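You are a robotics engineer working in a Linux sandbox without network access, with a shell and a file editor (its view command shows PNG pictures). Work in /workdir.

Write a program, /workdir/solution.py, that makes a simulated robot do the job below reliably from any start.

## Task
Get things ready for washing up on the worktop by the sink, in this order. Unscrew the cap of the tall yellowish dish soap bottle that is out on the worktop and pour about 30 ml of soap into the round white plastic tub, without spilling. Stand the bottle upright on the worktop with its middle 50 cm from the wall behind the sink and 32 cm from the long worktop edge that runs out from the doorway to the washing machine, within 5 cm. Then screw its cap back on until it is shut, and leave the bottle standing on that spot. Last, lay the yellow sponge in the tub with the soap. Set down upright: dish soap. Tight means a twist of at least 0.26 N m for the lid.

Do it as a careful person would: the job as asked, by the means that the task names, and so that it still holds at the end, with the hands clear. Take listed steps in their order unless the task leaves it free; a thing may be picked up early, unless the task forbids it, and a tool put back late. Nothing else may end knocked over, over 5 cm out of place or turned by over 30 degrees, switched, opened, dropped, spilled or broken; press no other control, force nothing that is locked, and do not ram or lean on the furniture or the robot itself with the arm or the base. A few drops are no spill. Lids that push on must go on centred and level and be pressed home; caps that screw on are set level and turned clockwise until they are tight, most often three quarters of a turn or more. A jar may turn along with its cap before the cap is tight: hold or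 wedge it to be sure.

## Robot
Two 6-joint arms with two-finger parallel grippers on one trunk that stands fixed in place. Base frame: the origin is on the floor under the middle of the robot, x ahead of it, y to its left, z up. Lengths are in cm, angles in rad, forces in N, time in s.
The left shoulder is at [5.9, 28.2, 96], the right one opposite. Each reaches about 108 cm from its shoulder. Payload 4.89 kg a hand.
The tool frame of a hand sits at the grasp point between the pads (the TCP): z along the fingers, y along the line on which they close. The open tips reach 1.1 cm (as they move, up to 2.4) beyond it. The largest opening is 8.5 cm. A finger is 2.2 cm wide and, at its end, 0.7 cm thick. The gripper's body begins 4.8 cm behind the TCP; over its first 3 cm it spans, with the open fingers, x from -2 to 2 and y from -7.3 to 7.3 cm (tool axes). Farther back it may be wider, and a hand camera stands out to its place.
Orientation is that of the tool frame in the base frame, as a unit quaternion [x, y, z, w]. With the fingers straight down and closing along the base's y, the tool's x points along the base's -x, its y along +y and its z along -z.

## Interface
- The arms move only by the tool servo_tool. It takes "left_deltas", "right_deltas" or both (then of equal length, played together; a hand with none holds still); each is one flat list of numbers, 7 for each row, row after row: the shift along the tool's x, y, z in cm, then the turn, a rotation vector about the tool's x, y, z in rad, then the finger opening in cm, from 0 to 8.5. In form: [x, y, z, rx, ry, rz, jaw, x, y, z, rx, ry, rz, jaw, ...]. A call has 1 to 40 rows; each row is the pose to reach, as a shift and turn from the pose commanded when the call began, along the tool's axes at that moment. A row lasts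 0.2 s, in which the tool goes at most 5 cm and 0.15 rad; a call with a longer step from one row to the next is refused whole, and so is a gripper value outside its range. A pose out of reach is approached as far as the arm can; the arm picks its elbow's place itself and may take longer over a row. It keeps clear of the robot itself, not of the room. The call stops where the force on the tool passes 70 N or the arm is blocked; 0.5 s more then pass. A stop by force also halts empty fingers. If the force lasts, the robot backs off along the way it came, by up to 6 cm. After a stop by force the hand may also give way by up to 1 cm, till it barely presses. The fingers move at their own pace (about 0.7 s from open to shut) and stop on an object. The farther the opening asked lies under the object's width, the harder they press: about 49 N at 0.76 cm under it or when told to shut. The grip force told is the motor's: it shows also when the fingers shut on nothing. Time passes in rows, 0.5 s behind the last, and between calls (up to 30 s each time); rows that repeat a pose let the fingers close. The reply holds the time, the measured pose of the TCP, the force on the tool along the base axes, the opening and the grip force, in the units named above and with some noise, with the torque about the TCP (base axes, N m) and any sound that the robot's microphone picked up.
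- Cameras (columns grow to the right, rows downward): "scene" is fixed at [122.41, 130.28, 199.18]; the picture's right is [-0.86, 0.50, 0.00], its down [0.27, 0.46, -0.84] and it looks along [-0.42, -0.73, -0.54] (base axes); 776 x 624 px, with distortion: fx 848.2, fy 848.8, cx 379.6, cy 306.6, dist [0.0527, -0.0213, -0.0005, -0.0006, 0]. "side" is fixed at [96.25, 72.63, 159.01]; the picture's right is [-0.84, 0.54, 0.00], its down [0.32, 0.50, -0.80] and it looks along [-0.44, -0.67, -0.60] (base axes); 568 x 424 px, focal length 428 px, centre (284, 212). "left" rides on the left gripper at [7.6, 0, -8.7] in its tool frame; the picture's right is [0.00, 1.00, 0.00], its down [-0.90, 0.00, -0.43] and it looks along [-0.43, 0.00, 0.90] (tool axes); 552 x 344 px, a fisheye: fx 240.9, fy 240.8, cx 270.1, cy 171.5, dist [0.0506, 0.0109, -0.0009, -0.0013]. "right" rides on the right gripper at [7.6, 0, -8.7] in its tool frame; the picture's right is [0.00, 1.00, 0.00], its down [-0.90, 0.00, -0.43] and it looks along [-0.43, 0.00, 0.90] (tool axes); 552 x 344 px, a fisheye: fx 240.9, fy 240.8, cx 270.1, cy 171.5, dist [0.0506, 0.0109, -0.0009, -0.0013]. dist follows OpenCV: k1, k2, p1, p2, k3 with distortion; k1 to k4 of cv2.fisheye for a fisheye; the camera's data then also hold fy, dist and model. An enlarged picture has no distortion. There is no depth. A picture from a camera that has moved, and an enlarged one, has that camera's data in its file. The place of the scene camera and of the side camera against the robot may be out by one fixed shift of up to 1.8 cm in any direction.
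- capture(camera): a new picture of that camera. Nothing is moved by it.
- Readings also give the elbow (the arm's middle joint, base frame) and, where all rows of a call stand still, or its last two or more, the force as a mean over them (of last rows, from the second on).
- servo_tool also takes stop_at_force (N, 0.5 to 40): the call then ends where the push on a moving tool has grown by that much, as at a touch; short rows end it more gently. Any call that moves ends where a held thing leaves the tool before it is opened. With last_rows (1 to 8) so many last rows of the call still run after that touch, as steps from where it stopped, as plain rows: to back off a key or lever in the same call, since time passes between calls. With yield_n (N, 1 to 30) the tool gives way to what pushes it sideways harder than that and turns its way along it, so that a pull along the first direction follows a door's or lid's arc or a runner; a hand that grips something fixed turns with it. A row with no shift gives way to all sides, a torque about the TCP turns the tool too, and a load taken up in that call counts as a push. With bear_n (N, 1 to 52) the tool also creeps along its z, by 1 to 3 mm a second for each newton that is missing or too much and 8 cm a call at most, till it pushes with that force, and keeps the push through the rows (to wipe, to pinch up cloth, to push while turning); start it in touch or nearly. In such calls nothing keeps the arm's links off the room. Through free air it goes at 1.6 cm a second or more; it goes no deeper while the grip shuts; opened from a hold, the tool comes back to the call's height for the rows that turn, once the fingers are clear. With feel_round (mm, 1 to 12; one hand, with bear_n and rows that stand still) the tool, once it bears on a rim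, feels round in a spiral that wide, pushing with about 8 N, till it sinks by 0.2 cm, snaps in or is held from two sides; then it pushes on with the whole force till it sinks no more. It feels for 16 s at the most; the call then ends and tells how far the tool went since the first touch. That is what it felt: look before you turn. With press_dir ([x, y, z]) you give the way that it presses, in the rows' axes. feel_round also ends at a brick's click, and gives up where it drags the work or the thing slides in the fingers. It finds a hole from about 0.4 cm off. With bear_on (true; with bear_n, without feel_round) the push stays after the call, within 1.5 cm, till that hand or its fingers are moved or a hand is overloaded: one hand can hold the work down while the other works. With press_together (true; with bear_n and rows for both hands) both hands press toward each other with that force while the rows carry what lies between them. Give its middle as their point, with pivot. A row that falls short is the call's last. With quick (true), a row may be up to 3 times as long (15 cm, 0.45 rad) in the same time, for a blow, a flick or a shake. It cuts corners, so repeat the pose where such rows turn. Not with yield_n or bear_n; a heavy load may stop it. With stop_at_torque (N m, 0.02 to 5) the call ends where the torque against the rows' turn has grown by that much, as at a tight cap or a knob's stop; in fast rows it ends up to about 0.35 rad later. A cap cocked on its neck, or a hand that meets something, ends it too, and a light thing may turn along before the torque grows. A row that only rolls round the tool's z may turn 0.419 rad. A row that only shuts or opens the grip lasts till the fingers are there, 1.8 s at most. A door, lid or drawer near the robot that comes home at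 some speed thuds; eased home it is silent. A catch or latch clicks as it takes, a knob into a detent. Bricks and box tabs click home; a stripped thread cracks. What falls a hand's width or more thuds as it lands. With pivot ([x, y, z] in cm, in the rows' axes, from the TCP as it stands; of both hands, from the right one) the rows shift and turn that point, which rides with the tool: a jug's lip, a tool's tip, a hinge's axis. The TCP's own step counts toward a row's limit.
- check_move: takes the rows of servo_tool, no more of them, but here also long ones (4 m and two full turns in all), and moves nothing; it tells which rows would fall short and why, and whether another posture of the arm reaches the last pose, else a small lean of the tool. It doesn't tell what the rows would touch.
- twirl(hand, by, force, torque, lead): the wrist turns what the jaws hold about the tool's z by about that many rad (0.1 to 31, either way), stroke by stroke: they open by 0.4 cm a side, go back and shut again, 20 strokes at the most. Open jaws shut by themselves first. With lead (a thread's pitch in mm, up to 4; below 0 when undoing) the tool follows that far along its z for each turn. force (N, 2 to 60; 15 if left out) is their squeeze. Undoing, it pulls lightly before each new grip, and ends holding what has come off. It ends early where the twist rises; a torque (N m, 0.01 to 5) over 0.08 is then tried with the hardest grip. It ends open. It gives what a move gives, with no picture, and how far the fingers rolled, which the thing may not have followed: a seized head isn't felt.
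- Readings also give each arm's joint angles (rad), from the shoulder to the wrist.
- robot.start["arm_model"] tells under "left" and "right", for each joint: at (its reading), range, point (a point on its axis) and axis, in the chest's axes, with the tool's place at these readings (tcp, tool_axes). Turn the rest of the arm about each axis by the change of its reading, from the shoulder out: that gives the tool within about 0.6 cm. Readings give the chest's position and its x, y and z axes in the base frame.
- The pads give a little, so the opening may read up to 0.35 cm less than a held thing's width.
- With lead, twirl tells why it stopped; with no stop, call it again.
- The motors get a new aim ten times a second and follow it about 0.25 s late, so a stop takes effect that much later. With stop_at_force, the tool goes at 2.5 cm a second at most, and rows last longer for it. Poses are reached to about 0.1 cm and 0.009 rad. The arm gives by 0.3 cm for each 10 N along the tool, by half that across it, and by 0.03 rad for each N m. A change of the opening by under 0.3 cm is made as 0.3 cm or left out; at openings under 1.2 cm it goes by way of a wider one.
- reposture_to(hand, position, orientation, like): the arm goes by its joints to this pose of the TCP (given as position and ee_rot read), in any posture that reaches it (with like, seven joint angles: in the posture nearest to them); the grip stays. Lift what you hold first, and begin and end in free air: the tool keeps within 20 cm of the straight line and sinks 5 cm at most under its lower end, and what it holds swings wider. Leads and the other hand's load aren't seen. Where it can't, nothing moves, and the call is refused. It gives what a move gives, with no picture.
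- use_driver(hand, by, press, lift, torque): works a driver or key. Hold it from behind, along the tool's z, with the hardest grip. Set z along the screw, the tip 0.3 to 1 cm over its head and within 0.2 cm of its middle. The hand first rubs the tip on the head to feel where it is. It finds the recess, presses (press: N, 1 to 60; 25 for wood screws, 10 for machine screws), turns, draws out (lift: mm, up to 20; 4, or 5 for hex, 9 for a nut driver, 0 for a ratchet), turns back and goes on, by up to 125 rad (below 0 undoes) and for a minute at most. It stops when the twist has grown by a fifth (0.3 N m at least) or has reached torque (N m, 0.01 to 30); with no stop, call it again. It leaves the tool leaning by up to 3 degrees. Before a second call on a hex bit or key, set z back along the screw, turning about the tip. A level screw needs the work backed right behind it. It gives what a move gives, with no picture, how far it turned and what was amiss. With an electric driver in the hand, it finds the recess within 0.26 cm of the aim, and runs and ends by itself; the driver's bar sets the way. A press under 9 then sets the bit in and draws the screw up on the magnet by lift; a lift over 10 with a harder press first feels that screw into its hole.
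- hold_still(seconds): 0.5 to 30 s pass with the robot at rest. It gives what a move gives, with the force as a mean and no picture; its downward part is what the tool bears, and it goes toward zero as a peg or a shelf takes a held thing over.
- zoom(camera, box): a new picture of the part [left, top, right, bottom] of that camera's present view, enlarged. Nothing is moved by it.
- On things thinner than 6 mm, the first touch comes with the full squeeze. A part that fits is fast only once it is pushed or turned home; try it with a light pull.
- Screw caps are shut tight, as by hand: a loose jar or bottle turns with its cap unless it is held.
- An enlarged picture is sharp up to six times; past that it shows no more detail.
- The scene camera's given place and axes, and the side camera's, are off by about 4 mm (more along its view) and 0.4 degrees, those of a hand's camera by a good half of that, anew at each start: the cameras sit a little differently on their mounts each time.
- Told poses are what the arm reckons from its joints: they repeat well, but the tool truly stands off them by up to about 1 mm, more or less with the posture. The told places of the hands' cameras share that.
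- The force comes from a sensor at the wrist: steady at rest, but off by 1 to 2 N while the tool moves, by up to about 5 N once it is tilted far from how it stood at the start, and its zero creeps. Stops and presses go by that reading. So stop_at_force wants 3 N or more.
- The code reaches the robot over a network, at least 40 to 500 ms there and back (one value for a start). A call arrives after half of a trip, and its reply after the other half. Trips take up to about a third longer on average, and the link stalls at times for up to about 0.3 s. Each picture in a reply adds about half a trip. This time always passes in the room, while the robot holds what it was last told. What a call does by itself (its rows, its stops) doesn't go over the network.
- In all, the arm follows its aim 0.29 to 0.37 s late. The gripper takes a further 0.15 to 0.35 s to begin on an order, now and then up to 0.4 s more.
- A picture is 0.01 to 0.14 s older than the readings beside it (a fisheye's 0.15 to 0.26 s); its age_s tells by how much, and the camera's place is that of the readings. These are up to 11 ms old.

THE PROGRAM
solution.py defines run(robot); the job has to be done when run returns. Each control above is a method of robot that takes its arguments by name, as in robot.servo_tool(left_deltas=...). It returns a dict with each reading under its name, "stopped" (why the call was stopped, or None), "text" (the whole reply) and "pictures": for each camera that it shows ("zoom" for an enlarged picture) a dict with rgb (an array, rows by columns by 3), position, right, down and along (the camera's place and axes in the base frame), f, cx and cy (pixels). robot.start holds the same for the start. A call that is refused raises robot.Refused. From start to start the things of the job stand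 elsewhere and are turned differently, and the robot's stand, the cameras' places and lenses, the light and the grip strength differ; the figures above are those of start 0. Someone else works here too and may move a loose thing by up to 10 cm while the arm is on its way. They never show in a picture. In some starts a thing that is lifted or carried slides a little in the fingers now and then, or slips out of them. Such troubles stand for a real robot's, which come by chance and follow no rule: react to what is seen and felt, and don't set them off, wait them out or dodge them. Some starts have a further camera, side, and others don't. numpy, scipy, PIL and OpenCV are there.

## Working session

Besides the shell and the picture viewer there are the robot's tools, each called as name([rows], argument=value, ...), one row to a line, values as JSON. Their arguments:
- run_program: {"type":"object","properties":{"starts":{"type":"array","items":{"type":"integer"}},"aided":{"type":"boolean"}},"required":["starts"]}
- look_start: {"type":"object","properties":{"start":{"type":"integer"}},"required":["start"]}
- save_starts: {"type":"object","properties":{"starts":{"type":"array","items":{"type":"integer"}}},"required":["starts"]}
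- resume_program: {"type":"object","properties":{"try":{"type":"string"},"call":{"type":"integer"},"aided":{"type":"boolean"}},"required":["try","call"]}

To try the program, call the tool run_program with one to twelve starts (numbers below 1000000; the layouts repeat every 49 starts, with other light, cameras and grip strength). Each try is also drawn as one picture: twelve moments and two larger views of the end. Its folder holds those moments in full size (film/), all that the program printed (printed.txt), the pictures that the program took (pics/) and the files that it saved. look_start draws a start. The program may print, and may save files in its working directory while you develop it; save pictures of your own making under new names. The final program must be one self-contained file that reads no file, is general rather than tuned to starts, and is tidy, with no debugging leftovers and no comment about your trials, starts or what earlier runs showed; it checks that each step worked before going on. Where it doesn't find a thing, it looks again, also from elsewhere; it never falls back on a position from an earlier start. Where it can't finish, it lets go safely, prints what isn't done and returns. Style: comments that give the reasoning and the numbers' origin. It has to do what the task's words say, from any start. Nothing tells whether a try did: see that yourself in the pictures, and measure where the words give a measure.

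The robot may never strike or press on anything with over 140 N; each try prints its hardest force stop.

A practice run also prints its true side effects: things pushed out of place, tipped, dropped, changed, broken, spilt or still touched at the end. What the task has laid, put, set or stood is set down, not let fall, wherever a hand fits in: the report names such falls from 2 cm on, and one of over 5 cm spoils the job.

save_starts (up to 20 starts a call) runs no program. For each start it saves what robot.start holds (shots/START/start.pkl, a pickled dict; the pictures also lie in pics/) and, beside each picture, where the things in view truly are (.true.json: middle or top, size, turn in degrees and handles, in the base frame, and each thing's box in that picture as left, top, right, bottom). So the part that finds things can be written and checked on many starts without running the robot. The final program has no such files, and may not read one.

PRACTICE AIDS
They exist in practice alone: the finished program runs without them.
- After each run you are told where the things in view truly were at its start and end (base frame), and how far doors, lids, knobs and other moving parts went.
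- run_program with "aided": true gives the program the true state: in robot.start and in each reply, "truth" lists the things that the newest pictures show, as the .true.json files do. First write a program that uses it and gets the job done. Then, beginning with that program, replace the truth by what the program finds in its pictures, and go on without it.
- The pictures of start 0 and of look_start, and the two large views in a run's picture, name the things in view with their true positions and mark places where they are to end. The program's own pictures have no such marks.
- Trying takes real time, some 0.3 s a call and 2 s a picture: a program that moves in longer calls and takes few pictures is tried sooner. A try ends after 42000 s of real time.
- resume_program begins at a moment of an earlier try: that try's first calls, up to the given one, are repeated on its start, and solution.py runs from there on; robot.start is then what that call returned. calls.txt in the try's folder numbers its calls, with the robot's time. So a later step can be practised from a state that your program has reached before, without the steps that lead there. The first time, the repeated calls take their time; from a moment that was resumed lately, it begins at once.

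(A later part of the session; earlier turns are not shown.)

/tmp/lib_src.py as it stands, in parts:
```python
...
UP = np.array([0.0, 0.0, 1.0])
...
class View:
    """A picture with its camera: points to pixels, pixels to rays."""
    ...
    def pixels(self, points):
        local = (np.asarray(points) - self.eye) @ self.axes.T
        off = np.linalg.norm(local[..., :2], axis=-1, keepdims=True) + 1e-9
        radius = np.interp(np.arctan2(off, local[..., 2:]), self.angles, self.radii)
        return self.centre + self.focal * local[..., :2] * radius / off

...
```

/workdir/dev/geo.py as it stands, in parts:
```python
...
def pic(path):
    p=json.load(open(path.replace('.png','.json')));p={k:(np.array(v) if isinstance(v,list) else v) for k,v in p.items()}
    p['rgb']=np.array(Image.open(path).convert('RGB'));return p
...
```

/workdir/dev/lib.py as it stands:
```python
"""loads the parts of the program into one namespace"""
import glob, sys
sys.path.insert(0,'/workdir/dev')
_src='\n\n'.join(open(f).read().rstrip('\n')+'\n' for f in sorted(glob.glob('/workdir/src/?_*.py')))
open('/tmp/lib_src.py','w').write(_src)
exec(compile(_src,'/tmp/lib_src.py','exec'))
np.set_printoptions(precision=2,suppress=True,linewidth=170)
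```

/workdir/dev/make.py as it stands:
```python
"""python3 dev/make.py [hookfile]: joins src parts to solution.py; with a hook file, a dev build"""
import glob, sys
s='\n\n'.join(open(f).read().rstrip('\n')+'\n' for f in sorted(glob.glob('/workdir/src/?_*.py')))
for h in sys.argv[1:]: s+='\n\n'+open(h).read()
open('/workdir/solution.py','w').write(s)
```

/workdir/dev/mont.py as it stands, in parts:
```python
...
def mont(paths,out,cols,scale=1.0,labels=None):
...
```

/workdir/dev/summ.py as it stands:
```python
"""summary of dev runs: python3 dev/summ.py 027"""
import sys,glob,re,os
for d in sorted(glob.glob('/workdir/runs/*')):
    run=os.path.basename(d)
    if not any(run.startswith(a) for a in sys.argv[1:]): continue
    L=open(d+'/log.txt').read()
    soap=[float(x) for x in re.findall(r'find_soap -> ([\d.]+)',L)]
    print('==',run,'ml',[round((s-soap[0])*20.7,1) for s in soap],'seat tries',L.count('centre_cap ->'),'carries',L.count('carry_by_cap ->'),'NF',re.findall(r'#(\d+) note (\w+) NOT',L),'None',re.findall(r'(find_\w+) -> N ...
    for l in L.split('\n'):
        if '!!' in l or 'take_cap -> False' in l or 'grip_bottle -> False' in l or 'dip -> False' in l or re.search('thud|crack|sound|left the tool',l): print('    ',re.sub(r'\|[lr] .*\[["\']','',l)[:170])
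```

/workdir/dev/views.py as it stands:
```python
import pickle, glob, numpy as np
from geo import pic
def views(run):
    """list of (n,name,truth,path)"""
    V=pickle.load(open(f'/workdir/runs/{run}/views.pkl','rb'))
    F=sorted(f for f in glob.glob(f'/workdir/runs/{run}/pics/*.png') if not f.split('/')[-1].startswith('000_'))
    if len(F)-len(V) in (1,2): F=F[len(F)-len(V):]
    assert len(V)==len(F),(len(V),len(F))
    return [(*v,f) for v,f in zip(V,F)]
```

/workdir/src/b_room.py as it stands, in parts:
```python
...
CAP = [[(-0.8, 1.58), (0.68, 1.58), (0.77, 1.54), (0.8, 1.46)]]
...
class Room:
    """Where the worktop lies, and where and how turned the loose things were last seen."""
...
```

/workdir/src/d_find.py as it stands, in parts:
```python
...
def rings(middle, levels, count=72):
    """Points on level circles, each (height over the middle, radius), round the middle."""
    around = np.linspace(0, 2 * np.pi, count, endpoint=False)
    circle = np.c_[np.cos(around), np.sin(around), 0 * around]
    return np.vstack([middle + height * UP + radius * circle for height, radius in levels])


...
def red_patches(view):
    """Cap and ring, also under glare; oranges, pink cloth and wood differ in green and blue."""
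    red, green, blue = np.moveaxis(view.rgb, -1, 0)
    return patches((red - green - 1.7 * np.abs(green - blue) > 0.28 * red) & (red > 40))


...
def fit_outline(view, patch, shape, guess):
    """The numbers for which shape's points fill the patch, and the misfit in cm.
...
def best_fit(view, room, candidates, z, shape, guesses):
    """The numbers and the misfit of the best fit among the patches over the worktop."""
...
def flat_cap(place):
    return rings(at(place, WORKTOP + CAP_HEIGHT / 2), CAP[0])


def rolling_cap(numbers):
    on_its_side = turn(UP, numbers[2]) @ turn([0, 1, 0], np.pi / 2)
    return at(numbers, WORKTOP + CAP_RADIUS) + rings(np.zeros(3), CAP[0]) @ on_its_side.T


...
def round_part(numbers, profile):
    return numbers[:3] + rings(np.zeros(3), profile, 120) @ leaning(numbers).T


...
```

run_program(starts=[245,254,263,281,282,283,284,274,269,271,270,272], aided=false)

```text
start 245: the program ran to its end; ended at 373 s after 168 calls; force stops 0; side effects: none; picture: runs/035_start245/film.png
truly, at the start (base frame, cm): dish soap middle [76.7, 33.0, 101.0], turned -43.0 degrees; food tub middle [64.0, 3.6, 93.5], turned -30.0 degrees; sink side worktop top [74.0, 6.0, 90.0], turned 180.0 degrees; sponge middle [65.0, -23.5, 93.0]; lid middle [76.7, 33.0, 111.5], turned -43.0 degrees; water glass middle [81.0, 53.5, 94.8], turned 180.0 degrees
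truly, at the end (base frame, cm): dish soap middle [79.4, 15.3, 101.0], turned 14.0 degrees; food tub middle [64.0, 4.0, 93.5], turned -30.0 degrees; sink side worktop top [74.0, 6.0, 90.0], turned 180.0 degrees; sponge middle [64.0, 4.0, 92.7]; cleaning cloth middle [63.5, -21.9, 90.7], its own corners [[73.4, -10.6, 90.4], [71.0, -16.3, 90.8], [61.6, -32.4, 90.2], [71.8, -31.3, 90.3]], 60% lying open
truly, parts that move: citrus press lever turns from 0 (shut) to 76 (open) degrees: -0 at the start, -0 to -0 on the way, -0 at the end; coffee mill crank turns from 0 (shut) to 360 (open) degrees: -0 at the start, -0 to -0 on the way, -0 at the end; coffee mill drawer slides from 0 (shut) to 75 (open) mm: -0 at the start, -0 to -0 on the way, -0 at the end; bread grater crank turns from 0 (shut) to 360 (open) degrees: -0 at the start, -0 to -0 on the way, -0 at the end; spray trigger turns from 0 (shut) to 20 (open) degrees: -0 at the start, -0 to -0 on the way, -0 at the end
Done, with 29 ml poured.

start 254: the program ran to its end; ended at 364 s after 158 calls; force stops 0; side effects: none; picture: runs/035_start254/film.png
truly, at the start (base frame, cm): dish soap middle [66.3, 29.8, 101.0], turned -134.0 degrees; food tub middle [58.9, -7.4, 93.5], turned 113.0 degrees; sink side worktop top [69.0, 1.0, 90.0], turned 180.0 degrees; sponge middle [60.0, -28.5, 93.0]; lid middle [66.3, 29.8, 111.5], turned -134.0 degrees
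truly, at the end (base frame, cm): dish soap middle [75.2, 10.4, 101.0], turned -156.0 degrees; food tub middle [58.8, -7.2, 93.5], turned 113.0 degrees; sink side worktop top [69.0, 1.0, 90.0], turned 180.0 degrees; sponge middle [58.8, -7.2, 92.7]; cleaning cloth middle [58.5, -26.9, 90.7], its own corners [[68.4, -15.6, 90.4], [66.1, -21.2, 90.8], [56.7, -37.4, 90.2], [66.9, -36.3, 90.3]], 60% lying open; full kitchen roll middle [74.2, -30.5, 100.7], turned 180.0 degrees; lid middle [75.2, 10.4, 111.6], turned -128.0 degrees
truly, parts that move: coffee mill crank turns from 0 (shut) to 360 (open) degrees: -0 at the start, -0 to -0 on the way, -0 at the end; citrus press lever turns from 0 (shut) to 76 (open) degrees: -0 at the start, -0 to -0 on the way, -0 at the end; coffee mill drawer slides from 0 (shut) to 75 (open) mm: -0 at the start, -0 to -0 on the way, -0 at the end; spray trigger turns from 0 (shut) to 20 (open) degrees: -0 at the start, -0 to -0 on the way, -0 at the end
Done, with 31 ml poured.

start 263: the program ran to its end; ended at 381 s after 168 calls; force stops 0; side effects: none; picture: runs/035_start263/film.png
truly, at the start (base frame, cm): dish soap middle [54.2, 35.0, 101.0], turned 92.0 degrees; food tub middle [63.1, -1.6, 93.5], turned 134.0 degrees; sink side worktop top [74.0, -4.0, 90.0], turned 180.0 degrees; sponge middle [65.0, -33.5, 93.0]; lid middle [54.2, 35.0, 111.5], turned 92.0 degrees
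truly, at the end (base frame, cm): dish soap middle [79.8, 5.4, 101.0], turned 26.0 degrees; food tub middle [63.0, -1.0, 93.5], turned 135.0 degrees; sink side worktop top [74.0, -4.0, 90.0], turned 180.0 degrees; sponge middle [63.2, -0.9, 92.8]; cleaning cloth middle [63.5, -31.9, 90.7], its own corners [[73.4, -20.6, 90.4], [71.0, -26.2, 90.8], [61.7, -42.4, 90.2], [71.9, -41.3, 90.3]], 60% lying open
truly, parts that move: coffee mill crank turns from 0 (shut) to 360 (open) degrees: -0 at the start, -0 to -0 on the way, -0 at the end; coffee mill drawer slides from 0 (shut) to 75 (open) mm: -0 at the start, -0 to -0 on the way, -0 at the end; bread grater crank turns from 0 (shut) to 360 (open) degrees: -0 at the start, -0 to -0 on the way, -0 at the end; citrus press lever turns from 0 (shut) to 76 (open) degrees: -0 at the start, -0 to -0 on the way, -0 at the end; spray trigger turns from 0 (shut) to 20 (open) degrees: -0 at the start, -0 to -0 on the way, -0 at the end
Done, with 29 ml poured.

start 281: the program ran to its end; ended at 347 s after 155 calls; force stops 0; side effects: none; picture: runs/035_start281/film.png
truly, at the start (base frame, cm): dish soap middle [62.9, 30.9, 101.0], turned -143.0 degrees; food tub middle [60.9, 12.4, 93.5], turned -116.0 degrees; sink side worktop top [69.0, 1.0, 90.0], turned -180.0 degrees; sponge middle [60.0, -28.5, 93.0]; lid middle [62.9, 30.9, 111.5], turned -143.0 degrees; cleaning cloth middle [58.5, -26.9, 90.7], its own corners [[68.4, -15.6, 90.4], [66.1, -21.3, 90.8], [56.8, -37.3, 90.2], [66.9, -36.3, 90.3]], 60% lying open
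truly, at the end (base frame, cm): dish soap middle [75.1, 10.1, 101.0], turned -155.0 degrees; food tub middle [60.6, 12.6, 93.5], turned -115.0 degrees; sink side worktop top [69.0, 1.0, 90.0], turned -180.0 degrees; sponge middle [60.6, 12.6, 92.6]; cleaning cloth middle [58.5, -26.9, 90.7], its own corners [[68.4, -15.5, 90.4], [66.1, -21.2, 90.8], [56.8, -37.3, 90.2], [66.9, -36.3, 90.3]], 60% lying open; full kitchen roll middle [74.2, -30.5, 100.7], turned -180.0 degrees; lid middle [75.1, 10.1, 111.6], turned -109.0 degrees
truly, parts that move: coffee mill crank turns from 0 (shut) to 360 (open) degrees: -0 at the start, -0 to -0 on the way, -0 at the end; citrus press lever turns from 0 (shut) to 76 (open) degrees: -0 at the start, -0 to -0 on the way, -0 at the end; coffee mill drawer slides from 0 (shut) to 75 (open) mm: -0 at the start, -0 to -0 on the way, -0 at the end; bread grater crank turns from 0 (shut) to 360 (open) degrees: -0 at the start, -0 to -0 on the way, -0 at the end; spray trigger turns from 0 (shut) to 20 (open) degrees: -0 at the start, -0 to -0 on the way, -0 at the end
Done, with 31 ml poured.

start 282: the program ran to its end; ended at 376 s after 177 calls; force stops 0; side effects: none; picture: runs/035_start282/film.png
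truly, at the start (base frame, cm): dish soap middle [73.8, 20.4, 101.0], turned -52.0 degrees; food tub middle [65.4, 0.7, 93.5], turned -118.0 degrees; sink side worktop top [74.0, -4.0, 90.0], turned 180.0 degrees; sponge middle [65.0, -33.5, 93.0]
truly, at the end (base frame, cm): dish soap middle [79.4, 5.2, 101.0], turned 20.0 degrees; food tub middle [64.9, 1.2, 93.5], turned -118.0 degrees; sink side worktop top [74.0, -4.0, 90.0], turned 180.0 degrees; sponge middle [65.0, 1.3, 92.6]; cleaning cloth middle [63.5, -31.9, 90.7], its own corners [[73.4, -20.6, 90.4], [71.1, -26.3, 90.8], [61.7, -42.4, 90.2], [71.9, -41.3, 90.3]], 60% lying open; lid middle [79.4, 5.2, 111.6], turned 43.0 degrees
truly, parts that move: coffee mill crank turns from 0 (shut) to 360 (open) degrees: -0 at the start, -0 to -0 on the way, -0 at the end; citrus press lever turns from 0 (shut) to 76 (open) degrees: -0 at the start, -0 to -0 on the way, -0 at the end; coffee mill drawer slides from 0 (shut) to 75 (open) mm: -0 at the start, -0 to -0 on the way, -0 at the end; spray trigger turns from 0 (shut) to 20 (open) degrees: -0 at the start, -0 to -0 on the way, -0 at the end
Done, with 28 ml poured.

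start 283: the program ran to its end; ended at 399 s after 170 calls; force stops 0; side effects: none; picture: runs/035_start283/film.png
truly, at the start (base frame, cm): dish soap middle [53.0, 35.2, 101.0], turned 162.0 degrees; food tub middle [58.0, 11.8, 93.5], turned 25.0 degrees; sink side worktop top [74.0, 6.0, 90.0], turned 180.0 degrees; sponge middle [65.0, -23.5, 93.0]; lid middle [53.0, 35.2, 111.5], turned 162.0 degrees; cleaning cloth middle [63.5, -21.9, 90.7], its own corners [[73.4, -10.7, 90.4], [71.1, -16.3, 90.8], [61.7, -32.4, 90.2], [71.9, -31.3, 90.3]], 60% lying open
truly, at the end (base frame, cm): dish soap middle [80.4, 14.8, 101.0], turned -165.0 degrees; food tub middle [58.1, 12.1, 93.5], turned 25.0 degrees; sink side worktop top [74.0, 6.0, 90.0], turned 180.0 degrees; sponge middle [58.2, 12.2, 92.7]; cleaning cloth middle [63.3, -21.9, 90.7], its own corners [[73.3, -10.6, 90.4], [70.8, -16.2, 90.8], [61.4, -32.4, 90.2], [71.6, -31.3, 90.3]], 60% lying open
truly, parts that move: coffee mill crank turns from 0 (shut) to 360 (open) degrees: -0 at the start, -0 to -0 on the way, -0 at the end; coffee mill drawer slides from 0 (shut) to 75 (open) mm: -0 at the start, -0 to -0 on the way, -0 at the end; citrus press lever turns from 0 (shut) to 76 (open) degrees: -0 at the start, -0 to -0 on the way, -0 at the end; spray trigger turns from 0 (shut) to 20 (open) degrees: -0 at the start, -0 to -0 on the way, -0 at the end
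Done, with 30 ml poured.

start 284: the program ran to its end; ended at 376 s after 170 calls; force stops 0; side effects: none; picture: runs/035_start284/film.png
truly, at the start (base frame, cm): dish soap middle [61.4, 26.7, 101.0], turned -87.0 degrees; food tub middle [54.5, -3.3, 93.5], turned -39.0 degrees; sink side worktop top [69.0, 1.0, 90.0], turned 180.0 degrees; sponge middle [60.0, -28.5, 93.0]; lid middle [61.4, 26.7, 111.5], turned -87.0 degrees; cleaning cloth middle [58.5, -26.9, 90.7], its own corners [[68.4, -15.7, 90.4], [66.1, -21.3, 90.8], [56.7, -37.4, 90.2], [66.9, -36.3, 90.3]], 60% lying open
truly, at the end (base frame, cm): dish soap middle [74.8, 10.6, 101.0], turned -158.0 degrees; food tub middle [54.3, -2.9, 93.5], turned -41.0 degrees; sink side worktop top [69.0, 1.0, 90.0], turned 180.0 degrees; sponge middle [54.3, -2.9, 92.7]; cleaning cloth middle [58.5, -26.9, 90.7], its own corners [[68.4, -15.6, 90.4], [66.1, -21.2, 90.8], [56.7, -37.4, 90.2], [66.9, -36.3, 90.3]], 60% lying open; full kitchen roll middle [74.2, -30.5, 100.7], turned 180.0 degrees; lid middle [74.8, 10.6, 111.6], turned -119.0 degrees
truly, parts that move: coffee mill crank turns from 0 (shut) to 360 (open) degrees: -0 at the start, -0 to -0 on the way, -0 at the end; citrus press lever turns from 0 (shut) to 76 (open) degrees: -0 at the start, -0 to -0 on the way, -0 at the end; coffee mill drawer slides from 0 (shut) to 75 (open) mm: -0 at the start, -0 to -0 on the way, -0 at the end; spray trigger turns from 0 (shut) to 20 (open) degrees: -0 at the start, -0 to -0 on the way, -0 at the end
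Done, with 31 ml poured.

start 274: the program ran to its end; ended at 389 s after 170 calls; force stops 0; side effects: none; picture: runs/035_start274/film.png
truly, at the start (base frame, cm): dish soap middle [72.6, 31.8, 101.0], turned -21.0 degrees; food tub middle [63.9, 4.0, 93.5], turned -4.0 degrees; sink side worktop top [79.0, 1.0, 90.0], turned 180.0 degrees; sponge middle [70.0, -28.5, 93.0]; lid middle [72.6, 31.8, 111.5], turned -21.0 degrees
truly, at the end (base frame, cm): dish soap middle [84.9, 9.8, 101.0], turned 21.0 degrees; food tub middle [64.0, 4.1, 93.5], turned -4.0 degrees; sink side worktop top [79.0, 1.0, 90.0], turned 180.0 degrees; sponge middle [64.0, 4.1, 92.7]; cleaning cloth middle [68.4, -26.9, 90.7], its own corners [[78.4, -15.6, 90.4], [76.0, -21.3, 90.8], [66.6, -37.4, 90.2], [76.8, -36.3, 90.3]], 60% lying open
truly, parts that move: coffee mill crank turns from 0 (shut) to 360 (open) degrees: -0 at the start, -0 to -0 on the way, -0 at the end; citrus press lever turns from 0 (shut) to 76 (open) degrees: -0 at the start, -0 to -0 on the way, -0 at the end; coffee mill drawer slides from 0 (shut) to 75 (open) mm: -0 at the start, -0 to -0 on the way, -0 at the end; bread grater crank turns from 0 (shut) to 360 (open) degrees: -0 at the start, -0 to -0 on the way, -0 at the end; spray trigger turns from 0 (shut) to 20 (open) degrees: -0 at the start, -0 to -0 on the way, -0 at the end
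Done, with 31 ml poured.

start 269: the program ran to its end; ended at 450 s after 202 calls; force stops 0; side effects: none; picture: runs/035_start269/film.png
truly, at the start (base frame, cm): dish soap middle [62.6, 36.9, 101.0], turned -88.0 degrees; food tub middle [49.7, -6.6, 93.5], turned 108.0 degrees; sink side worktop top [69.0, -14.0, 90.0], turned 180.0 degrees; sponge middle [59.9, -43.5, 93.0]; lid middle [62.6, 36.9, 111.5], turned -88.0 degrees; coffee mill crank middle [85.0, 38.2, 109.4], turned to -0.0 degrees (shut 0.0, open 360.0); water glass middle [76.0, 33.5, 94.8], turned 180.0 degrees
truly, at the end (base frame, cm): dish soap middle [74.9, -4.5, 101.0], turned -171.0 degrees; food tub middle [49.8, -6.3, 93.5], turned 108.0 degrees; sink side worktop top [69.0, -14.0, 90.0], turned 180.0 degrees; sponge middle [49.8, -6.3, 92.8]; lid middle [74.9, -4.5, 111.6], turned -138.0 degrees; cleaning cloth middle [58.4, -42.0, 90.7], its own corners [[68.4, -30.6, 90.4], [66.0, -36.3, 90.8], [56.6, -52.4, 90.2], [66.8, -51.4, 90.3]], 60% lying open
truly, parts that move: coffee mill crank turns from 0 (shut) to 360 (open) degrees: -0 at the start, -0 to -0 on the way, -0 at the end; coffee mill drawer slides from 0 (shut) to 75 (open) mm: -0 at the start, -0 to -0 on the way, -0 at the end; citrus press lever turns from 0 (shut) to 76 (open) degrees: -0 at the start, -0 to -0 on the way, -0 at the end; bread grater crank turns from 0 (shut) to 360 (open) degrees: -0 at the start, -0 to -0 on the way, -0 at the end; spray trigger turns from 0 (shut) to 20 (open) degrees: -0 at the start, -0 to -0 on the way, -0 at the end
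Done, with 31 ml poured.

start 271: the program ran to its end; ended at 368 s after 169 calls; force stops 0; side effects: none; picture: runs/035_start271/film.png
truly, at the start (base frame, cm): dish soap middle [58.3, 27.0, 101.0], turned -99.0 degrees; food tub middle [71.6, 5.1, 93.5], turned -2.0 degrees; sink side worktop top [79.0, 1.0, 90.0], turned 180.0 degrees; sponge middle [70.0, -28.5, 93.0]; lid middle [58.3, 27.0, 111.5], turned -99.0 degrees
truly, at the end (base frame, cm): dish soap middle [84.6, 10.5, 101.0], turned -165.0 degrees; food tub middle [71.1, 5.5, 93.5], turned -1.0 degrees; sink side worktop top [79.0, 1.0, 90.0], turned 180.0 degrees; sponge middle [71.1, 5.5, 92.7]; cleaning cloth middle [68.5, -26.9, 90.7], its own corners [[78.4, -15.6, 90.4], [76.0, -21.3, 90.8], [66.7, -37.4, 90.2], [76.8, -36.3, 90.3]], 60% lying open
truly, parts that move: coffee mill drawer slides from 0 (shut) to 75 (open) mm: -0 at the start, -0 to -0 on the way, -0 at the end; coffee mill crank turns from 0 (shut) to 360 (open) degrees: -0 at the start, -0 to -0 on the way, -0 at the end; citrus press lever turns from 0 (shut) to 76 (open) degrees: -0 at the start, -0 to -0 on the way, -0 at the end; spray trigger turns from 0 (shut) to 20 (open) degrees: -0 at the start, -0 to -0 on the way, -0 at the end
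Done, with 31 ml poured.

start 270: the program ran to its end; ended at 413 s after 172 calls; force stops 0; side effects: none; picture: runs/035_start270/film.png
truly, at the start (base frame, cm): dish soap middle [70.2, 40.8, 101.0], turned -100.0 degrees; food tub middle [87.7, -3.7, 93.5], turned 110.0 degrees; sink side worktop top [79.0, 1.0, 90.0], turned -180.0 degrees; sponge middle [70.0, -28.5, 93.0]; lid middle [70.2, 40.8, 111.5], turned -100.0 degrees
truly, at the end (base frame, cm): dish soap middle [85.2, 10.8, 101.0], turned -157.0 degrees; food tub middle [87.3, -3.7, 93.5], turned 110.0 degrees; sink side worktop top [79.0, 1.0, 90.0], turned -180.0 degrees; sponge middle [87.3, -3.6, 92.9]; cleaning cloth middle [68.5, -26.9, 90.7], its own corners [[78.4, -15.5, 90.4], [76.1, -21.2, 90.8], [66.8, -37.3, 90.2], [76.9, -36.3, 90.3]], 60% lying open
truly, parts that move: coffee mill crank turns from 0 (shut) to 360 (open) degrees: -0 at the start, -0 to -0 on the way, -0 at the end; coffee mill drawer slides from 0 (shut) to 75 (open) mm: -0 at the start, -0 to -0 on the way, -0 at the end; citrus press lever turns from 0 (shut) to 76 (open) degrees: -0 at the start, -0 to -0 on the way, -0 at the end; bread grater crank turns from 0 (shut) to 360 (open) degrees: -0 at the start, -0 to -0 on the way, -0 at the end; spray trigger turns from 0 (shut) to 20 (open) degrees: -0 at the start, -0 to -0 on the way, -0 at the end
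Done, with 29 ml poured.

start 272: the program ran to its end; ended at 402 s after 188 calls; force stops 0; side effects: none; picture: runs/035_start272/film.png
truly, at the start (base frame, cm): dish soap middle [66.5, 59.3, 101.0], turned -138.0 degrees; food tub middle [54.6, 17.5, 93.5], turned -30.0 degrees; sink side worktop top [74.0, 6.0, 90.0], turned 180.0 degrees; sponge middle [65.0, -23.5, 93.0]; lid middle [66.5, 59.3, 111.5], turned -138.0 degrees
truly, at the end (base frame, cm): dish soap middle [80.2, 15.4, 101.0], turned -168.0 degrees; food tub middle [54.5, 17.7, 93.5], turned -31.0 degrees; sink side worktop top [74.0, 6.0, 90.0], turned 180.0 degrees; sponge middle [54.5, 17.7, 92.7]; cleaning cloth middle [63.6, -21.9, 90.7], its own corners [[73.4, -10.5, 90.4], [71.2, -16.2, 90.8], [61.7, -32.4, 90.2], [72.0, -31.3, 90.3]], 60% lying open
truly, parts that move: coffee mill crank turns from 0 (shut) to 360 (open) degrees: -0 at the start, -0 to -0 on the way, -0 at the end; coffee mill drawer slides from 0 (shut) to 75 (open) mm: -0 at the start, -0 to -0 on the way, -0 at the end; citrus press lever turns from 0 (shut) to 76 (open) degrees: -0 at the start, -0 to -0 on the way, -0 at the end; bread grater crank turns from 0 (shut) to 360 (open) degrees: -0 at the start, -0 to -0 on the way, -0 at the end; spray trigger turns from 0 (shut) to 20 (open) degrees: -0 at the start, -0 to -0 on the way, -0 at the end
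Done, with 30 ml poured.
```

```bash
cd /workdir; python3 dev/summ.py 035; python3 dev/make.py
```

```text
== 035_start245 ml [0.0, 18.6, 29.0] seat tries 1 carries 1 NF [] None [] tight ['True'] settle ['True']
== 035_start254 ml [0.0, 18.2, 30.6] seat tries 1 carries 0 NF [('153', 'bottle')] None [] tight ['True'] settle ['True']
== 035_start263 ml [0.0, 21.9, 29.0] seat tries 1 carries 0 NF [] None [] tight ['True'] settle ['True']
     #86 192s take_cap -> False
     #92 201s take_cap -> False
== 035_start269 ml [0.0, 19.0, 31.5] seat tries 1 carries 1 NF [('6', 'bottle'), ('10', 'bottle'), ('197', 'bottle')] None [] tight ['True'] settle ['True']
        #107 237.6 stopped in row 23 (left hand): the held thing left the tool; the commanded pose is now the measured one']
     #107 238s seat_cap !! the cap slipped out
== 035_start270 ml [0.0, 27.3, 28.6] seat tries 1 carries 1 NF [('167', 'bottle')] None [] tight ['True'] settle ['True']
== 035_start271 ml [0.0, 19.5, 31.5] seat tries 1 carries 0 NF [('164', 'bottle')] None [] tight ['True'] settle ['True']
        #89 187.1 stopped in row 6 (left hand): the held thing left the tool; the commanded pose is now the measured one']
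     #89 187s seat_cap !! the cap slipped out
== 035_start272 ml [0.0, 19.0, 30.2] seat tries 1 carries 1 NF [('6', 'bottle'), ('10', 'bottle'), ('183', 'bottle')] None [] tight ['True'] settle ['True']
        #107 220.2 stopped in row 4 (left hand): the held thing left the tool; the commanded pose is now the measured one']
     #107 220s seat_cap !! the cap slipped out
== 035_start274 ml [0.0, 17.8, 31.0] seat tries 1 carries 1 NF [] None [] tight ['True'] settle ['True']
== 035_start281 ml [0.0, 17.8, 31.0] seat tries 1 carries 0 NF [] None [] tight ['True'] settle ['True']
        #45 99.1 stopped in row 30 (left hand): the held thing left the tool; the commanded pose is now the measured one']
     #45 99s put_cap_down !! the cap slipped out
     #45 99s take_cap_off !! the cap slipped out
== 035_start282 ml [0.0, 18.2, 28.2] seat tries 1 carries 1 NF [('6', 'bottle'), ('10', 'bottle'), ('12', 'bottle'), ('14', 'bottle'), ('172', 'bottle')] None [] tight ['True'] settle ['True']
== 035_start283 ml [0.0, 19.5, 29.8] seat tries 1 carries 1 NF [('165', 'bottle')] None [] tight ['True'] settle ['True']
== 035_start284 ml [0.0, 18.2, 36.0] seat tries 1 carries 1 NF [] None [] tight ['True'] settle ['True']
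```

View /workdir/runs/035_start269/film.png

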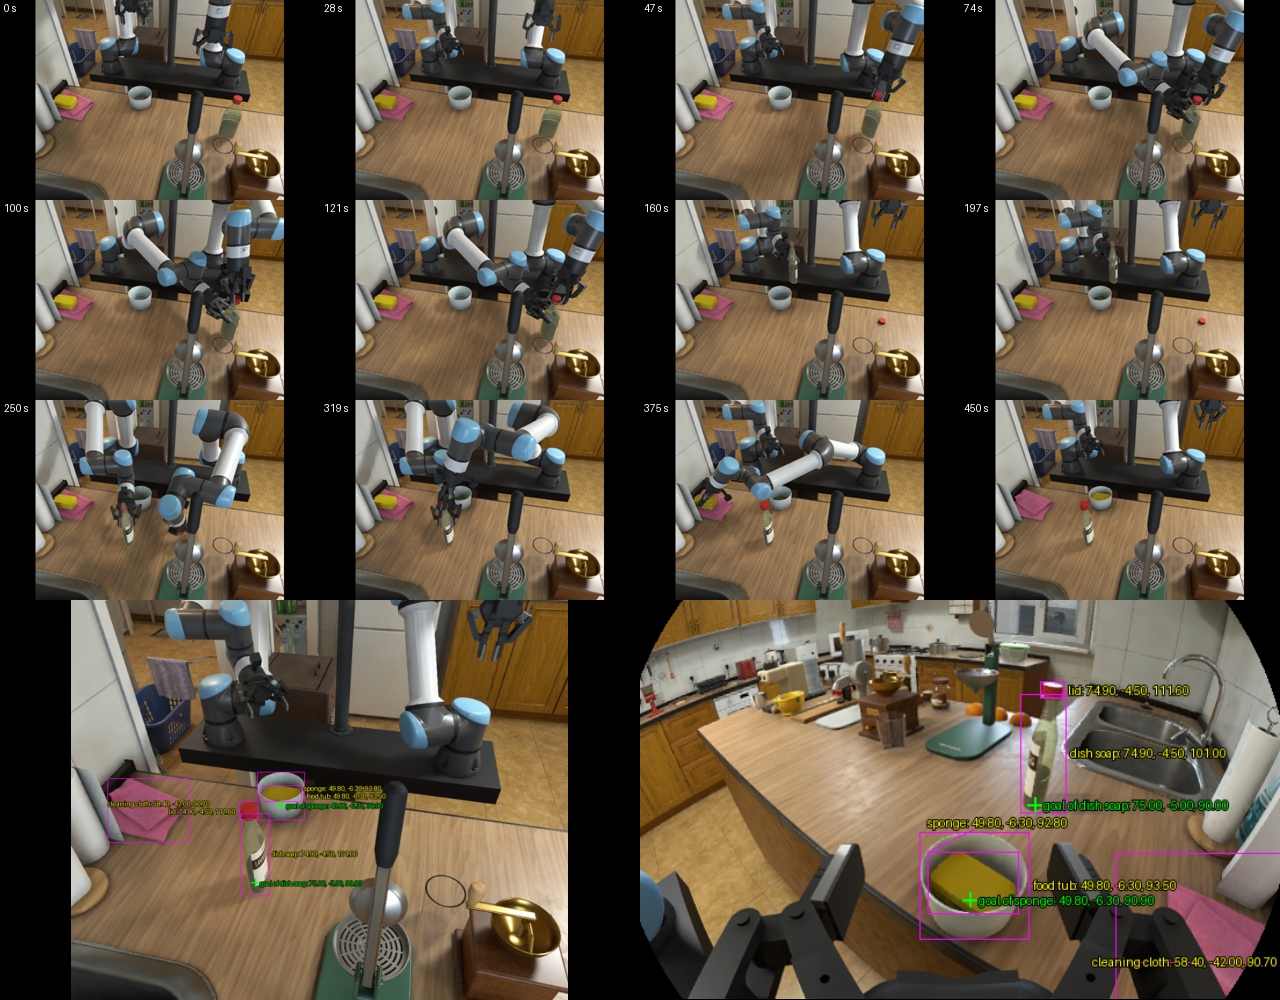

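```bash
cd /workdir; for r in 269 271 272 282; do echo "=== $r"; grep -n -B7 -A16 "left the tool" runs/035_start$r/log.txt | cut -c1-200; done
```

```text
=== 269
147-   #103 note cap [52.95 44.15 90.8 ] [0. 0. 1.]
148-   #104 228.6 |l [52.28, 44.19, 92.7] F[0.8, -0.5, 0.0] T[0.06, 0.12, 0.08] w6.51 g0.0 
149-   #105 230.5 |l [52.28, 44.19, 92.71] F[0.5, -0.3, 0.4] T[0.03, 0.09, 0.07] w3.15 g45.6 
150-#105 230s take_cap -> True
151-   #106 232.3 |l [52.29, 44.23, 95.66] F[1.2, -1.1, -1.1] T[0.14, 0.12, 0.07] w3.15 g45.6 
152-#106 232s lift_cap -> None
153-#106 232s pick_cap -> (np.True_, np.float64(0.3490658503988659))
154:   #107 237.6 |l [66.71, 13.16, 95.73] F[0.4, -0.4, -0.1] T[0.03, 0.07, 0.03] w2.0 g0.0 |r [74.86, -4.68, 102.34] F[-4.6, 1.3, 1.0] T[0.13, -0.18, -0.34] w4.23 g42.4 ['stopped in row 23 (left hand
155-#107 238s seat_cap !! the cap slipped out
156-   #108 239.7 |l [66.7, 13.15, 95.71] F[0.7, -0.3, -0.3] T[0.01, 0.09, 0.02] w6.55 g0.0 
157-   #109 note cap [64.15 17.12 91.6 ] [ 0.95 -0.3  -0.  ]
158-   #110 note cap [64.19 17.14 91.6 ] [ 0.96 -0.29 -0.  ]
159-#110 240s reach_cap -> None
160-   #111 244.1 |l [67.83, 16.07, 98.28] F[-0.9, -0.3, -1.4] T[0.12, -0.02, -0.1] w6.55 g0.2 
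161-   #112 note cap [64.3  17.12 91.6 ] [ 0.96 -0.29  0.  ]
162-#112 244s hover -> None
163-   #113 245.6 |l [67.94, 15.98, 98.18] F[-0.8, -0.3, -1.3] T[0.1, -0.01, -0.08] w6.55 g0.1 
164-   #114 248.9 |l [65.13, 16.88, 93.09] F[-1.3, -0.3, -0.6] T[0.11, -0.13, -0.08] w6.55 g0.1 
165-   #115 note cap [64.29 17.08 91.6 ] [ 0.96 -0.29  0.  ]
166-   #116 250.3 |l [65.12, 16.88, 93.09] F[-1.4, 0.0, -0.8] T[0.07, -0.12, -0.06] w6.55 g0.0 
167-   #117 252.3 |l [65.12, 16.88, 93.1] F[-1.2, 0.2, -0.5] T[0.05, -0.09, -0.05] w3.15 g46.3 
168-#117 252s take_cap -> True
169-   #118 254.2 |l [65.1, 16.88, 96.04] F[-0.9, -0.3, -0.7] T[0.1, -0.07, -0.11] w3.13 g45.6 
170-#118 254s lift_cap -> None
=== 271
124-   #85 note cap [70.71 39.24 90.8 ] [0. 0. 1.]
125-   #86 182.0 |l [70.19, 39.27, 92.6] F[-1.3, 0.3, 0.3] T[-0.03, -0.16, -0.02] w6.52 g0.0 
126-   #87 183.7 |l [70.09, 39.23, 92.62] F[-0.9, 0.1, -0.1] T[0.0, -0.12, -0.01] w3.12 g48.2 
127-#87 184s take_cap -> True
128-   #88 185.4 |l [70.18, 39.27, 95.66] F[-0.9, 0.4, 0.2] T[-0.06, -0.1, -0.04] w3.12 g48.1 
129-#88 185s lift_cap -> None
130-#88 185s pick_cap -> (np.True_, np.float64(0.3490658503988659))
131:   #89 187.1 |l [72.93, 33.87, 95.63] F[-0.9, 0.1, -0.4] T[-0.01, -0.13, -0.01] w2.04 g0.0 |r [84.66, 10.37, 102.35] F[2.1, 1.1, 0.0] T[-0.04, 0.07, -0.03] w4.2 g43.6 ['stopped in row 6 (left hand
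132-#89 187s seat_cap !! the cap slipped out
133-   #90 188.9 |l [72.94, 33.84, 95.64] F[-1.2, 0.0, -0.1] T[0.0, -0.15, -0.02] w6.56 g0.2 
134-   #91 note cap [74.7  37.12 90.8 ] [0. 0. 1.]
135-   #92 note cap [74.68 37.1  90.8 ] [0. 0. 1.]
136-#92 189s reach_cap -> None
137-#92 189s recover_cap -> None
138-   #93 190.9 |l [72.08, 37.27, 98.31] F[-0.8, 0.5, -0.1] T[-0.06, -0.12, -0.04] w6.56 g0.1 
139-   #94 note cap [74.72 37.2  90.8 ] [0. 0. 1.]
140-#94 191s hover -> None
141-   #95 192.3 |l [72.05, 37.35, 98.27] F[-0.8, 0.0, -0.5] T[0.0, -0.13, -0.02] w6.56 g0.0 
142-   #96 195.5 |l [74.15, 37.31, 92.61] F[-0.7, -0.1, 0.3] T[0.03, -0.07, -0.01] w6.52 g0.0 
143-   #97 note cap [74.69 37.22 90.8 ] [0. 0. 1.]
144-   #98 196.7 |l [74.15, 37.31, 92.62] F[-0.9, -0.1, 0.3] T[0.02, -0.1, -0.01] w6.52 g0.0 
145-   #99 198.7 |l [74.15, 37.31, 92.62] F[-0.7, 0.1, 0.6] T[0.0, -0.07, -0.02] w3.12 g47.4 
146-#99 199s take_cap -> True
147-   #100 200.4 |l [74.17, 37.32, 95.61] F[-0.8, 0.4, -0.1] T[-0.06, -0.09, -0.05] w3.12 g46.9 
=== 272
147-   #103 note cap [65.93 56.29 90.8 ] [0. 0. 1.]
148-   #104 215.5 |l [65.31, 56.19, 92.66] F[-1.1, -1.1, 0.2] T[0.17, -0.08, 0.02] w6.51 g0.1 
149-   #105 217.2 |l [65.32, 56.19, 92.66] F[-1.1, -1.3, -0.1] T[0.19, -0.09, 0.03] w3.15 g42.7 
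150-#105 217s take_cap -> True
151-   #106 218.9 |l [65.32, 56.16, 95.63] F[-0.9, -1.1, -0.5] T[0.17, -0.09, 0.0] w3.15 g43.1 
152-#106 219s lift_cap -> None
153-#106 219s pick_cap -> (np.True_, np.float64(0.3490658503988659))
154:   #107 220.2 |l [66.7, 53.23, 95.64] F[-0.9, -1.3, 0.4] T[0.18, -0.05, 0.01] w2.03 g0.1 |r [79.86, 15.34, 102.29] F[-0.3, -1.5, -1.5] T[0.03, -0.12, 0.17] w4.23 g41.3 ['stopped in row 4 (left han
155-#107 220s seat_cap !! the cap slipped out
156-   #108 222.2 |l [66.71, 53.19, 95.63] F[-1.3, -1.1, 0.3] T[0.15, -0.11, 0.01] w6.47 g0.0 
157-   #109 note cap [66.86 55.69 90.8 ] [0. 0. 1.]
158-   #110 note cap [66.86 55.71 90.8 ] [0. 0. 1.]
159-#110 222s reach_cap -> None
160-#110 222s recover_cap -> None
161-   #111 224.2 |l [64.33, 55.12, 98.24] F[-1.0, -1.3, 0.1] T[0.21, -0.09, 0.01] w6.47 g0.0 
162-   #112 note cap [66.89 55.78 90.8 ] [0. 0. 1.]
163-#112 224s hover -> None
164-   #113 225.6 |l [64.32, 55.23, 98.36] F[-0.5, -1.5, -0.3] T[0.22, -0.04, 0.03] w6.47 g0.2 
165-   #114 228.8 |l [66.38, 55.64, 92.66] F[-0.9, -1.8, -0.5] T[0.24, -0.09, 0.04] w6.47 g0.1 
166-   #115 note cap [66.9  55.72 90.8 ] [0. 0. 1.]
167-   #116 231.1 |l [66.38, 55.53, 92.64] F[-0.9, -1.6, 0.0] T[0.2, -0.07, 0.01] w6.47 g0.0 
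168-   #117 232.8 |l [66.38, 55.53, 92.65] F[-0.8, -1.8, 0.2] T[0.24, -0.05, 0.04] w3.15 g40.8 
169-#117 233s take_cap -> True
170-   #118 234.6 |l [66.35, 55.56, 95.57] F[-1.2, -1.4, -0.2] T[0.2, -0.14, 0.01] w3.15 g41.2 
=== 282
```

```bash
cd /workdir; grep -n -B12 -A3 "take_cap -> False" runs/035_start263/log.txt | cut -c1-220; grep -A12 "#92 201s take_cap" runs/035_start263/log.txt | cut -c1-200
```

```text
114-   #79 176.9 |r [79.93, 5.36, 102.32] F[4.3, 2.0, -4.4] T[0.13, -0.42, 0.14] w8.5 g0.1 
115-   #80 179.1 |r [79.91, 5.36, 102.33] F[4.3, 2.1, -4.3] T[0.12, -0.46, 0.15] w4.25 g37.6 
116-#80 179s grip_bottle -> True
117-#80 179s stand_bottle -> None
118-#80 179s stand_at_goal -> None
119-   #81 184.1 |l [60.16, 49.22, 97.5] F[0.4, -1.3, 0.6] T[0.04, 0.1, 0.1] w6.55 g0.0 
120-   #82 note cap [65.86 50.54 90.8 ] [0. 0. 1.]
121-#82 184s hover -> None
122-   #83 186.3 |l [63.25, 50.08, 98.29] F[-0.2, -1.0, -0.1] T[0.09, -0.03, 0.01] w6.55 g0.0 
123-   #84 189.6 |l [65.29, 50.51, 92.7] F[-0.4, -0.6, 0.7] T[0.05, -0.03, 0.01] w6.55 g0.0 
124-   #85 note cap [65.01 50.39 91.6 ] [-1.   -0.07 -0.  ]
125-   #86 191.6 |l [63.22, 50.2, 98.27] F[-0.1, -1.0, -0.3] T[0.1, -0.04, 0.0] w6.55 g0.0 
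126:#86 192s take_cap -> False
127-   #87 193.4 |l [60.14, 50.05, 97.51] F[-0.1, -1.3, 0.6] T[0.09, 0.06, 0.1] w6.55 g0.0 
128-   #88 note cap [65.86 50.43 90.8 ] [0. 0. 1.]
129-#88 193s hover -> None
130-   #89 195.7 |l [63.24, 49.96, 98.27] F[0.0, -0.8, 0.3] T[0.08, 0.03, 0.0] w6.55 g0.0 
131-   #90 198.9 |l [65.35, 50.44, 92.66] F[-0.1, -1.0, 0.2] T[0.1, -0.03, 0.04] w6.55 g0.0 
132-   #91 note cap [64.99 50.39 91.6 ] [-1.   -0.08 -0.  ]
133-   #92 200.9 |l [63.3, 50.14, 98.26] F[-0.1, -0.8, 0.1] T[0.1, -0.02, -0.01] w6.55 g0.1 
134:#92 201s take_cap -> False
135-   #93 202.7 |l [60.15, 49.99, 97.5] F[-0.3, -1.4, 0.3] T[0.09, 0.01, 0.1] w6.55 g0.0 
136-   #94 note cap [65.77 50.45 90.8 ] [0. 0. 1.]
137-#94 203s hover -> None
#92 201s take_cap -> False
   #93 202.7 |l [60.15, 49.99, 97.5] F[-0.3, -1.4, 0.3] T[0.09, 0.01, 0.1] w6.55 g0.0 
   #94 note cap [65.77 50.45 90.8 ] [0. 0. 1.]
#94 203s hover -> None
   #95 205.0 |l [63.07, 50.05, 98.22] F[-0.3, -0.6, -0.1] T[0.04, -0.06, -0.01] w6.55 g0.0 
   #96 208.2 |l [65.27, 50.39, 92.6] F[-0.4, -0.9, 0.9] T[0.08, -0.02, 0.02] w6.55 g0.1 
   #97 note cap [65.01 50.4  91.6 ] [-1.   -0.09 -0.  ]
   #98 209.5 |l [64.6, 50.3, 93.12] F[-0.4, -0.8, 0.0] T[0.07, -0.04, 0.01] w6.55 g0.1 
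   #99 211.3 |l [64.52, 50.27, 93.15] F[0.2, -0.8, 0.6] T[0.08, 0.04, -0.01] w3.16 g39.6 
#99 211s take_cap -> True
   #100 213.1 |l [64.48, 50.27, 96.2] F[-0.1, -1.1, 0.1] T[0.12, -0.03, 0.0] w3.16 g39.6 
#100 213s lift_cap -> None
#100 213s pick_cap -> (np.True_, np.float64(0.3490658503988659))
```

```bash
cd /workdir; cat > /tmp/a.py <<'E'
import sys; sys.path.insert(0,'/workdir/dev')
from lib import *
from views import views; from mont import mont; from geo import pic
a=[v for v in views('035_start263') if v[0] in (82,85,91,97)]
ims=[]
for v in a:
    p=pic(v[3]);V=View(p);im=p['rgb'].copy();ims.append(im.copy())
    for q in red_patches(V): im[q[:,1],q[:,0]]=(0,255,0)
    ims.append(im)
    room=Room(np.array([48.,-45,0]),0)
    f=red_patches(V)
    print(v[0],best_fit(V,room,f,91,flat_cap,[()]),best_fit(V,room,f,91,rolling_cap,[(0,),(1,),(2,)]),V.focal)
mont(ims,'/tmp/m.png',4,0.55)
E
python3 /tmp/a.py
```

```text
82 (array([65.86, 50.54]), np.float64(0.12469041935616089)) (array([64.74, 50.25,  0.23]), np.float64(0.1541657096688057)) [1393.9 1393.9]
85 (array([65.84, 50.49]), np.float64(0.17820792061358853)) (array([65.01, 50.39,  0.07]), np.float64(0.13133759358595506)) [975.3 975.3]
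91 (array([65.81, 50.5 ]), np.float64(0.1834106562202213)) (array([64.99, 50.39,  0.08]), np.float64(0.1261949403198284)) [975.3 975.3]
97 (array([65.84, 50.51]), np.float64(0.18624348643047356)) (array([65.01, 50.4 ,  0.09]), np.float64(0.12497238456733442)) [966.7 966.7]
```

View /tmp/m.png

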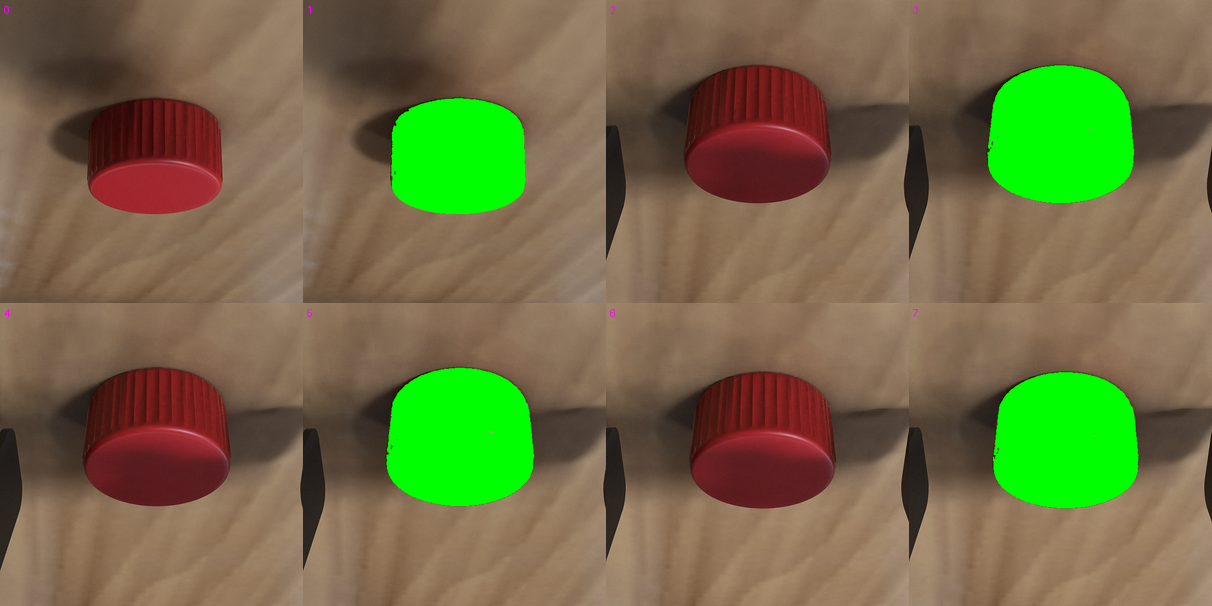

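```bash
cd /workdir; cat > /tmp/a.py <<'E'
import sys; sys.path.insert(0,'/workdir/dev')
from lib import *
from views import views; from mont import mont; from geo import pic
a=[v for v in views('035_start263') if v[0] in (82,85)]
ims=[]
for v in a:
    p=pic(v[3]);V=View(p);im=p['rgb'].copy()
    room=Room(np.array([48.,-45,0]),0)
    f=red_patches(V)
    x,m=best_fit(V,room,f,91,flat_cap,[()]);y,m2=best_fit(V,room,f,91,rolling_cap,[(0,),(1,),(2,)])
    for pts,c in((flat_cap(x),(0,255,0)),(rolling_cap(y),(0,0,255))):
        cv2.polylines(im,[cv2.convexHull(V.pixels(pts).astype(np.int32))],True,c,1)
    ims.append(im)
    print(V.eye,V.axes[2],fit_outline(V,f[0],lambda n:rings(n,CAP[0]),[*x,90.8]))
    print(fit_outline(V,f[0],lambda n:round_part(n,CAP[0]),[*x,90.8,0,0]))
    print(fit_outline(V,f[0],lambda n:rolling_cap(n[:3])+n[3]*UP,[*y,0]))
mont(ims,'/tmp/m.png',2,1)
E
python3 /tmp/a.py; grep -n "note cap" runs/035_start263/log.txt; grep -n -B8 -A3 "put_cap_down ->" runs/035_start263/log.txt | cut -c1-200
```

```text
[49.02 46.23 99.35] [ 0.88  0.23 -0.42] (array([65.1 , 50.35, 91.26]), np.float64(0.005044044668820824))
(array([65.09, 50.34, 91.27, -0.01,  0.  ]), np.float64(0.005181512777435299))
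(array([65.22, 50.36,  0.21, -0.35]), np.float64(0.1423304823644187))
[55.22 49.13 98.3 ] [ 0.71  0.09 -0.7 ] (array([65.28, 50.42, 91.32]), np.float64(0.005975164176007849))
(array([65.27, 50.42, 91.33, -0.01,  0.01]), np.float64(0.004003583635591635))
(array([65.52, 50.44,  0.09, -0.5 ]), np.float64(0.10243592233699647))
64:   #49 note cap [64.88 50.33 91.6 ] [-0.97 -0.25 -0.  ]
120:   #82 note cap [65.86 50.54 90.8 ] [0. 0. 1.]
124:   #85 note cap [65.01 50.39 91.6 ] [-1.   -0.07 -0.  ]
128:   #88 note cap [65.86 50.43 90.8 ] [0. 0. 1.]
132:   #91 note cap [64.99 50.39 91.6 ] [-1.   -0.08 -0.  ]
136:   #94 note cap [65.77 50.45 90.8 ] [0. 0. 1.]
140:   #97 note cap [65.01 50.4  91.6 ] [-1.   -0.09 -0.  ]
57-   #44 96.6 |l [54.67, 34.19, 117.1] F[0.0, -0.4, 0.2] T[0.01, 0.01, -0.02] w3.16 g39.6 
58-#44 97s lift_cap -> None
59-#44 97s loosen -> None
60-   #45 103.7 |l [65.39, 50.3, 94.57] F[-0.1, -0.9, 0.1] T[0.09, -0.01, 0.02] w3.16 g39.3 
61-   #46 106.6 |l [65.4, 50.34, 92.6] F[0.2, -0.7, 1.2] T[0.05, 0.04, 0.01] w3.16 g40.2 |r [54.66, 34.77, 102.45] F[4.1, 0.3, -2.6] T[0.34, 0.14, 0.58] w4.25 g36.9 ["stopped in row 11 (left hand): th
62-   #47 108.4 |l [65.4, 50.34, 92.6] F[0.3, -0.5, 0.6] T[0.02, 0.06, 0.0] w6.55 g0.0 
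63-   #48 110.0 |l [63.29, 50.11, 98.19] F[0.3, -0.7, 0.2] T[0.06, 0.06, -0.02] w6.55 g0.1 
64-   #49 note cap [64.88 50.33 91.6 ] [-0.97 -0.25 -0.  ]
65:#49 110s put_cap_down -> None
66-#49 110s take_cap_off -> True
67-#49 110s unscrew -> None
68-   #50 115.5 |l [30.1, 37.94, 128.07] F[0.7, 0.2, -0.1] T[-0.03, 0.08, -0.01] w6.55 g0.0 
```

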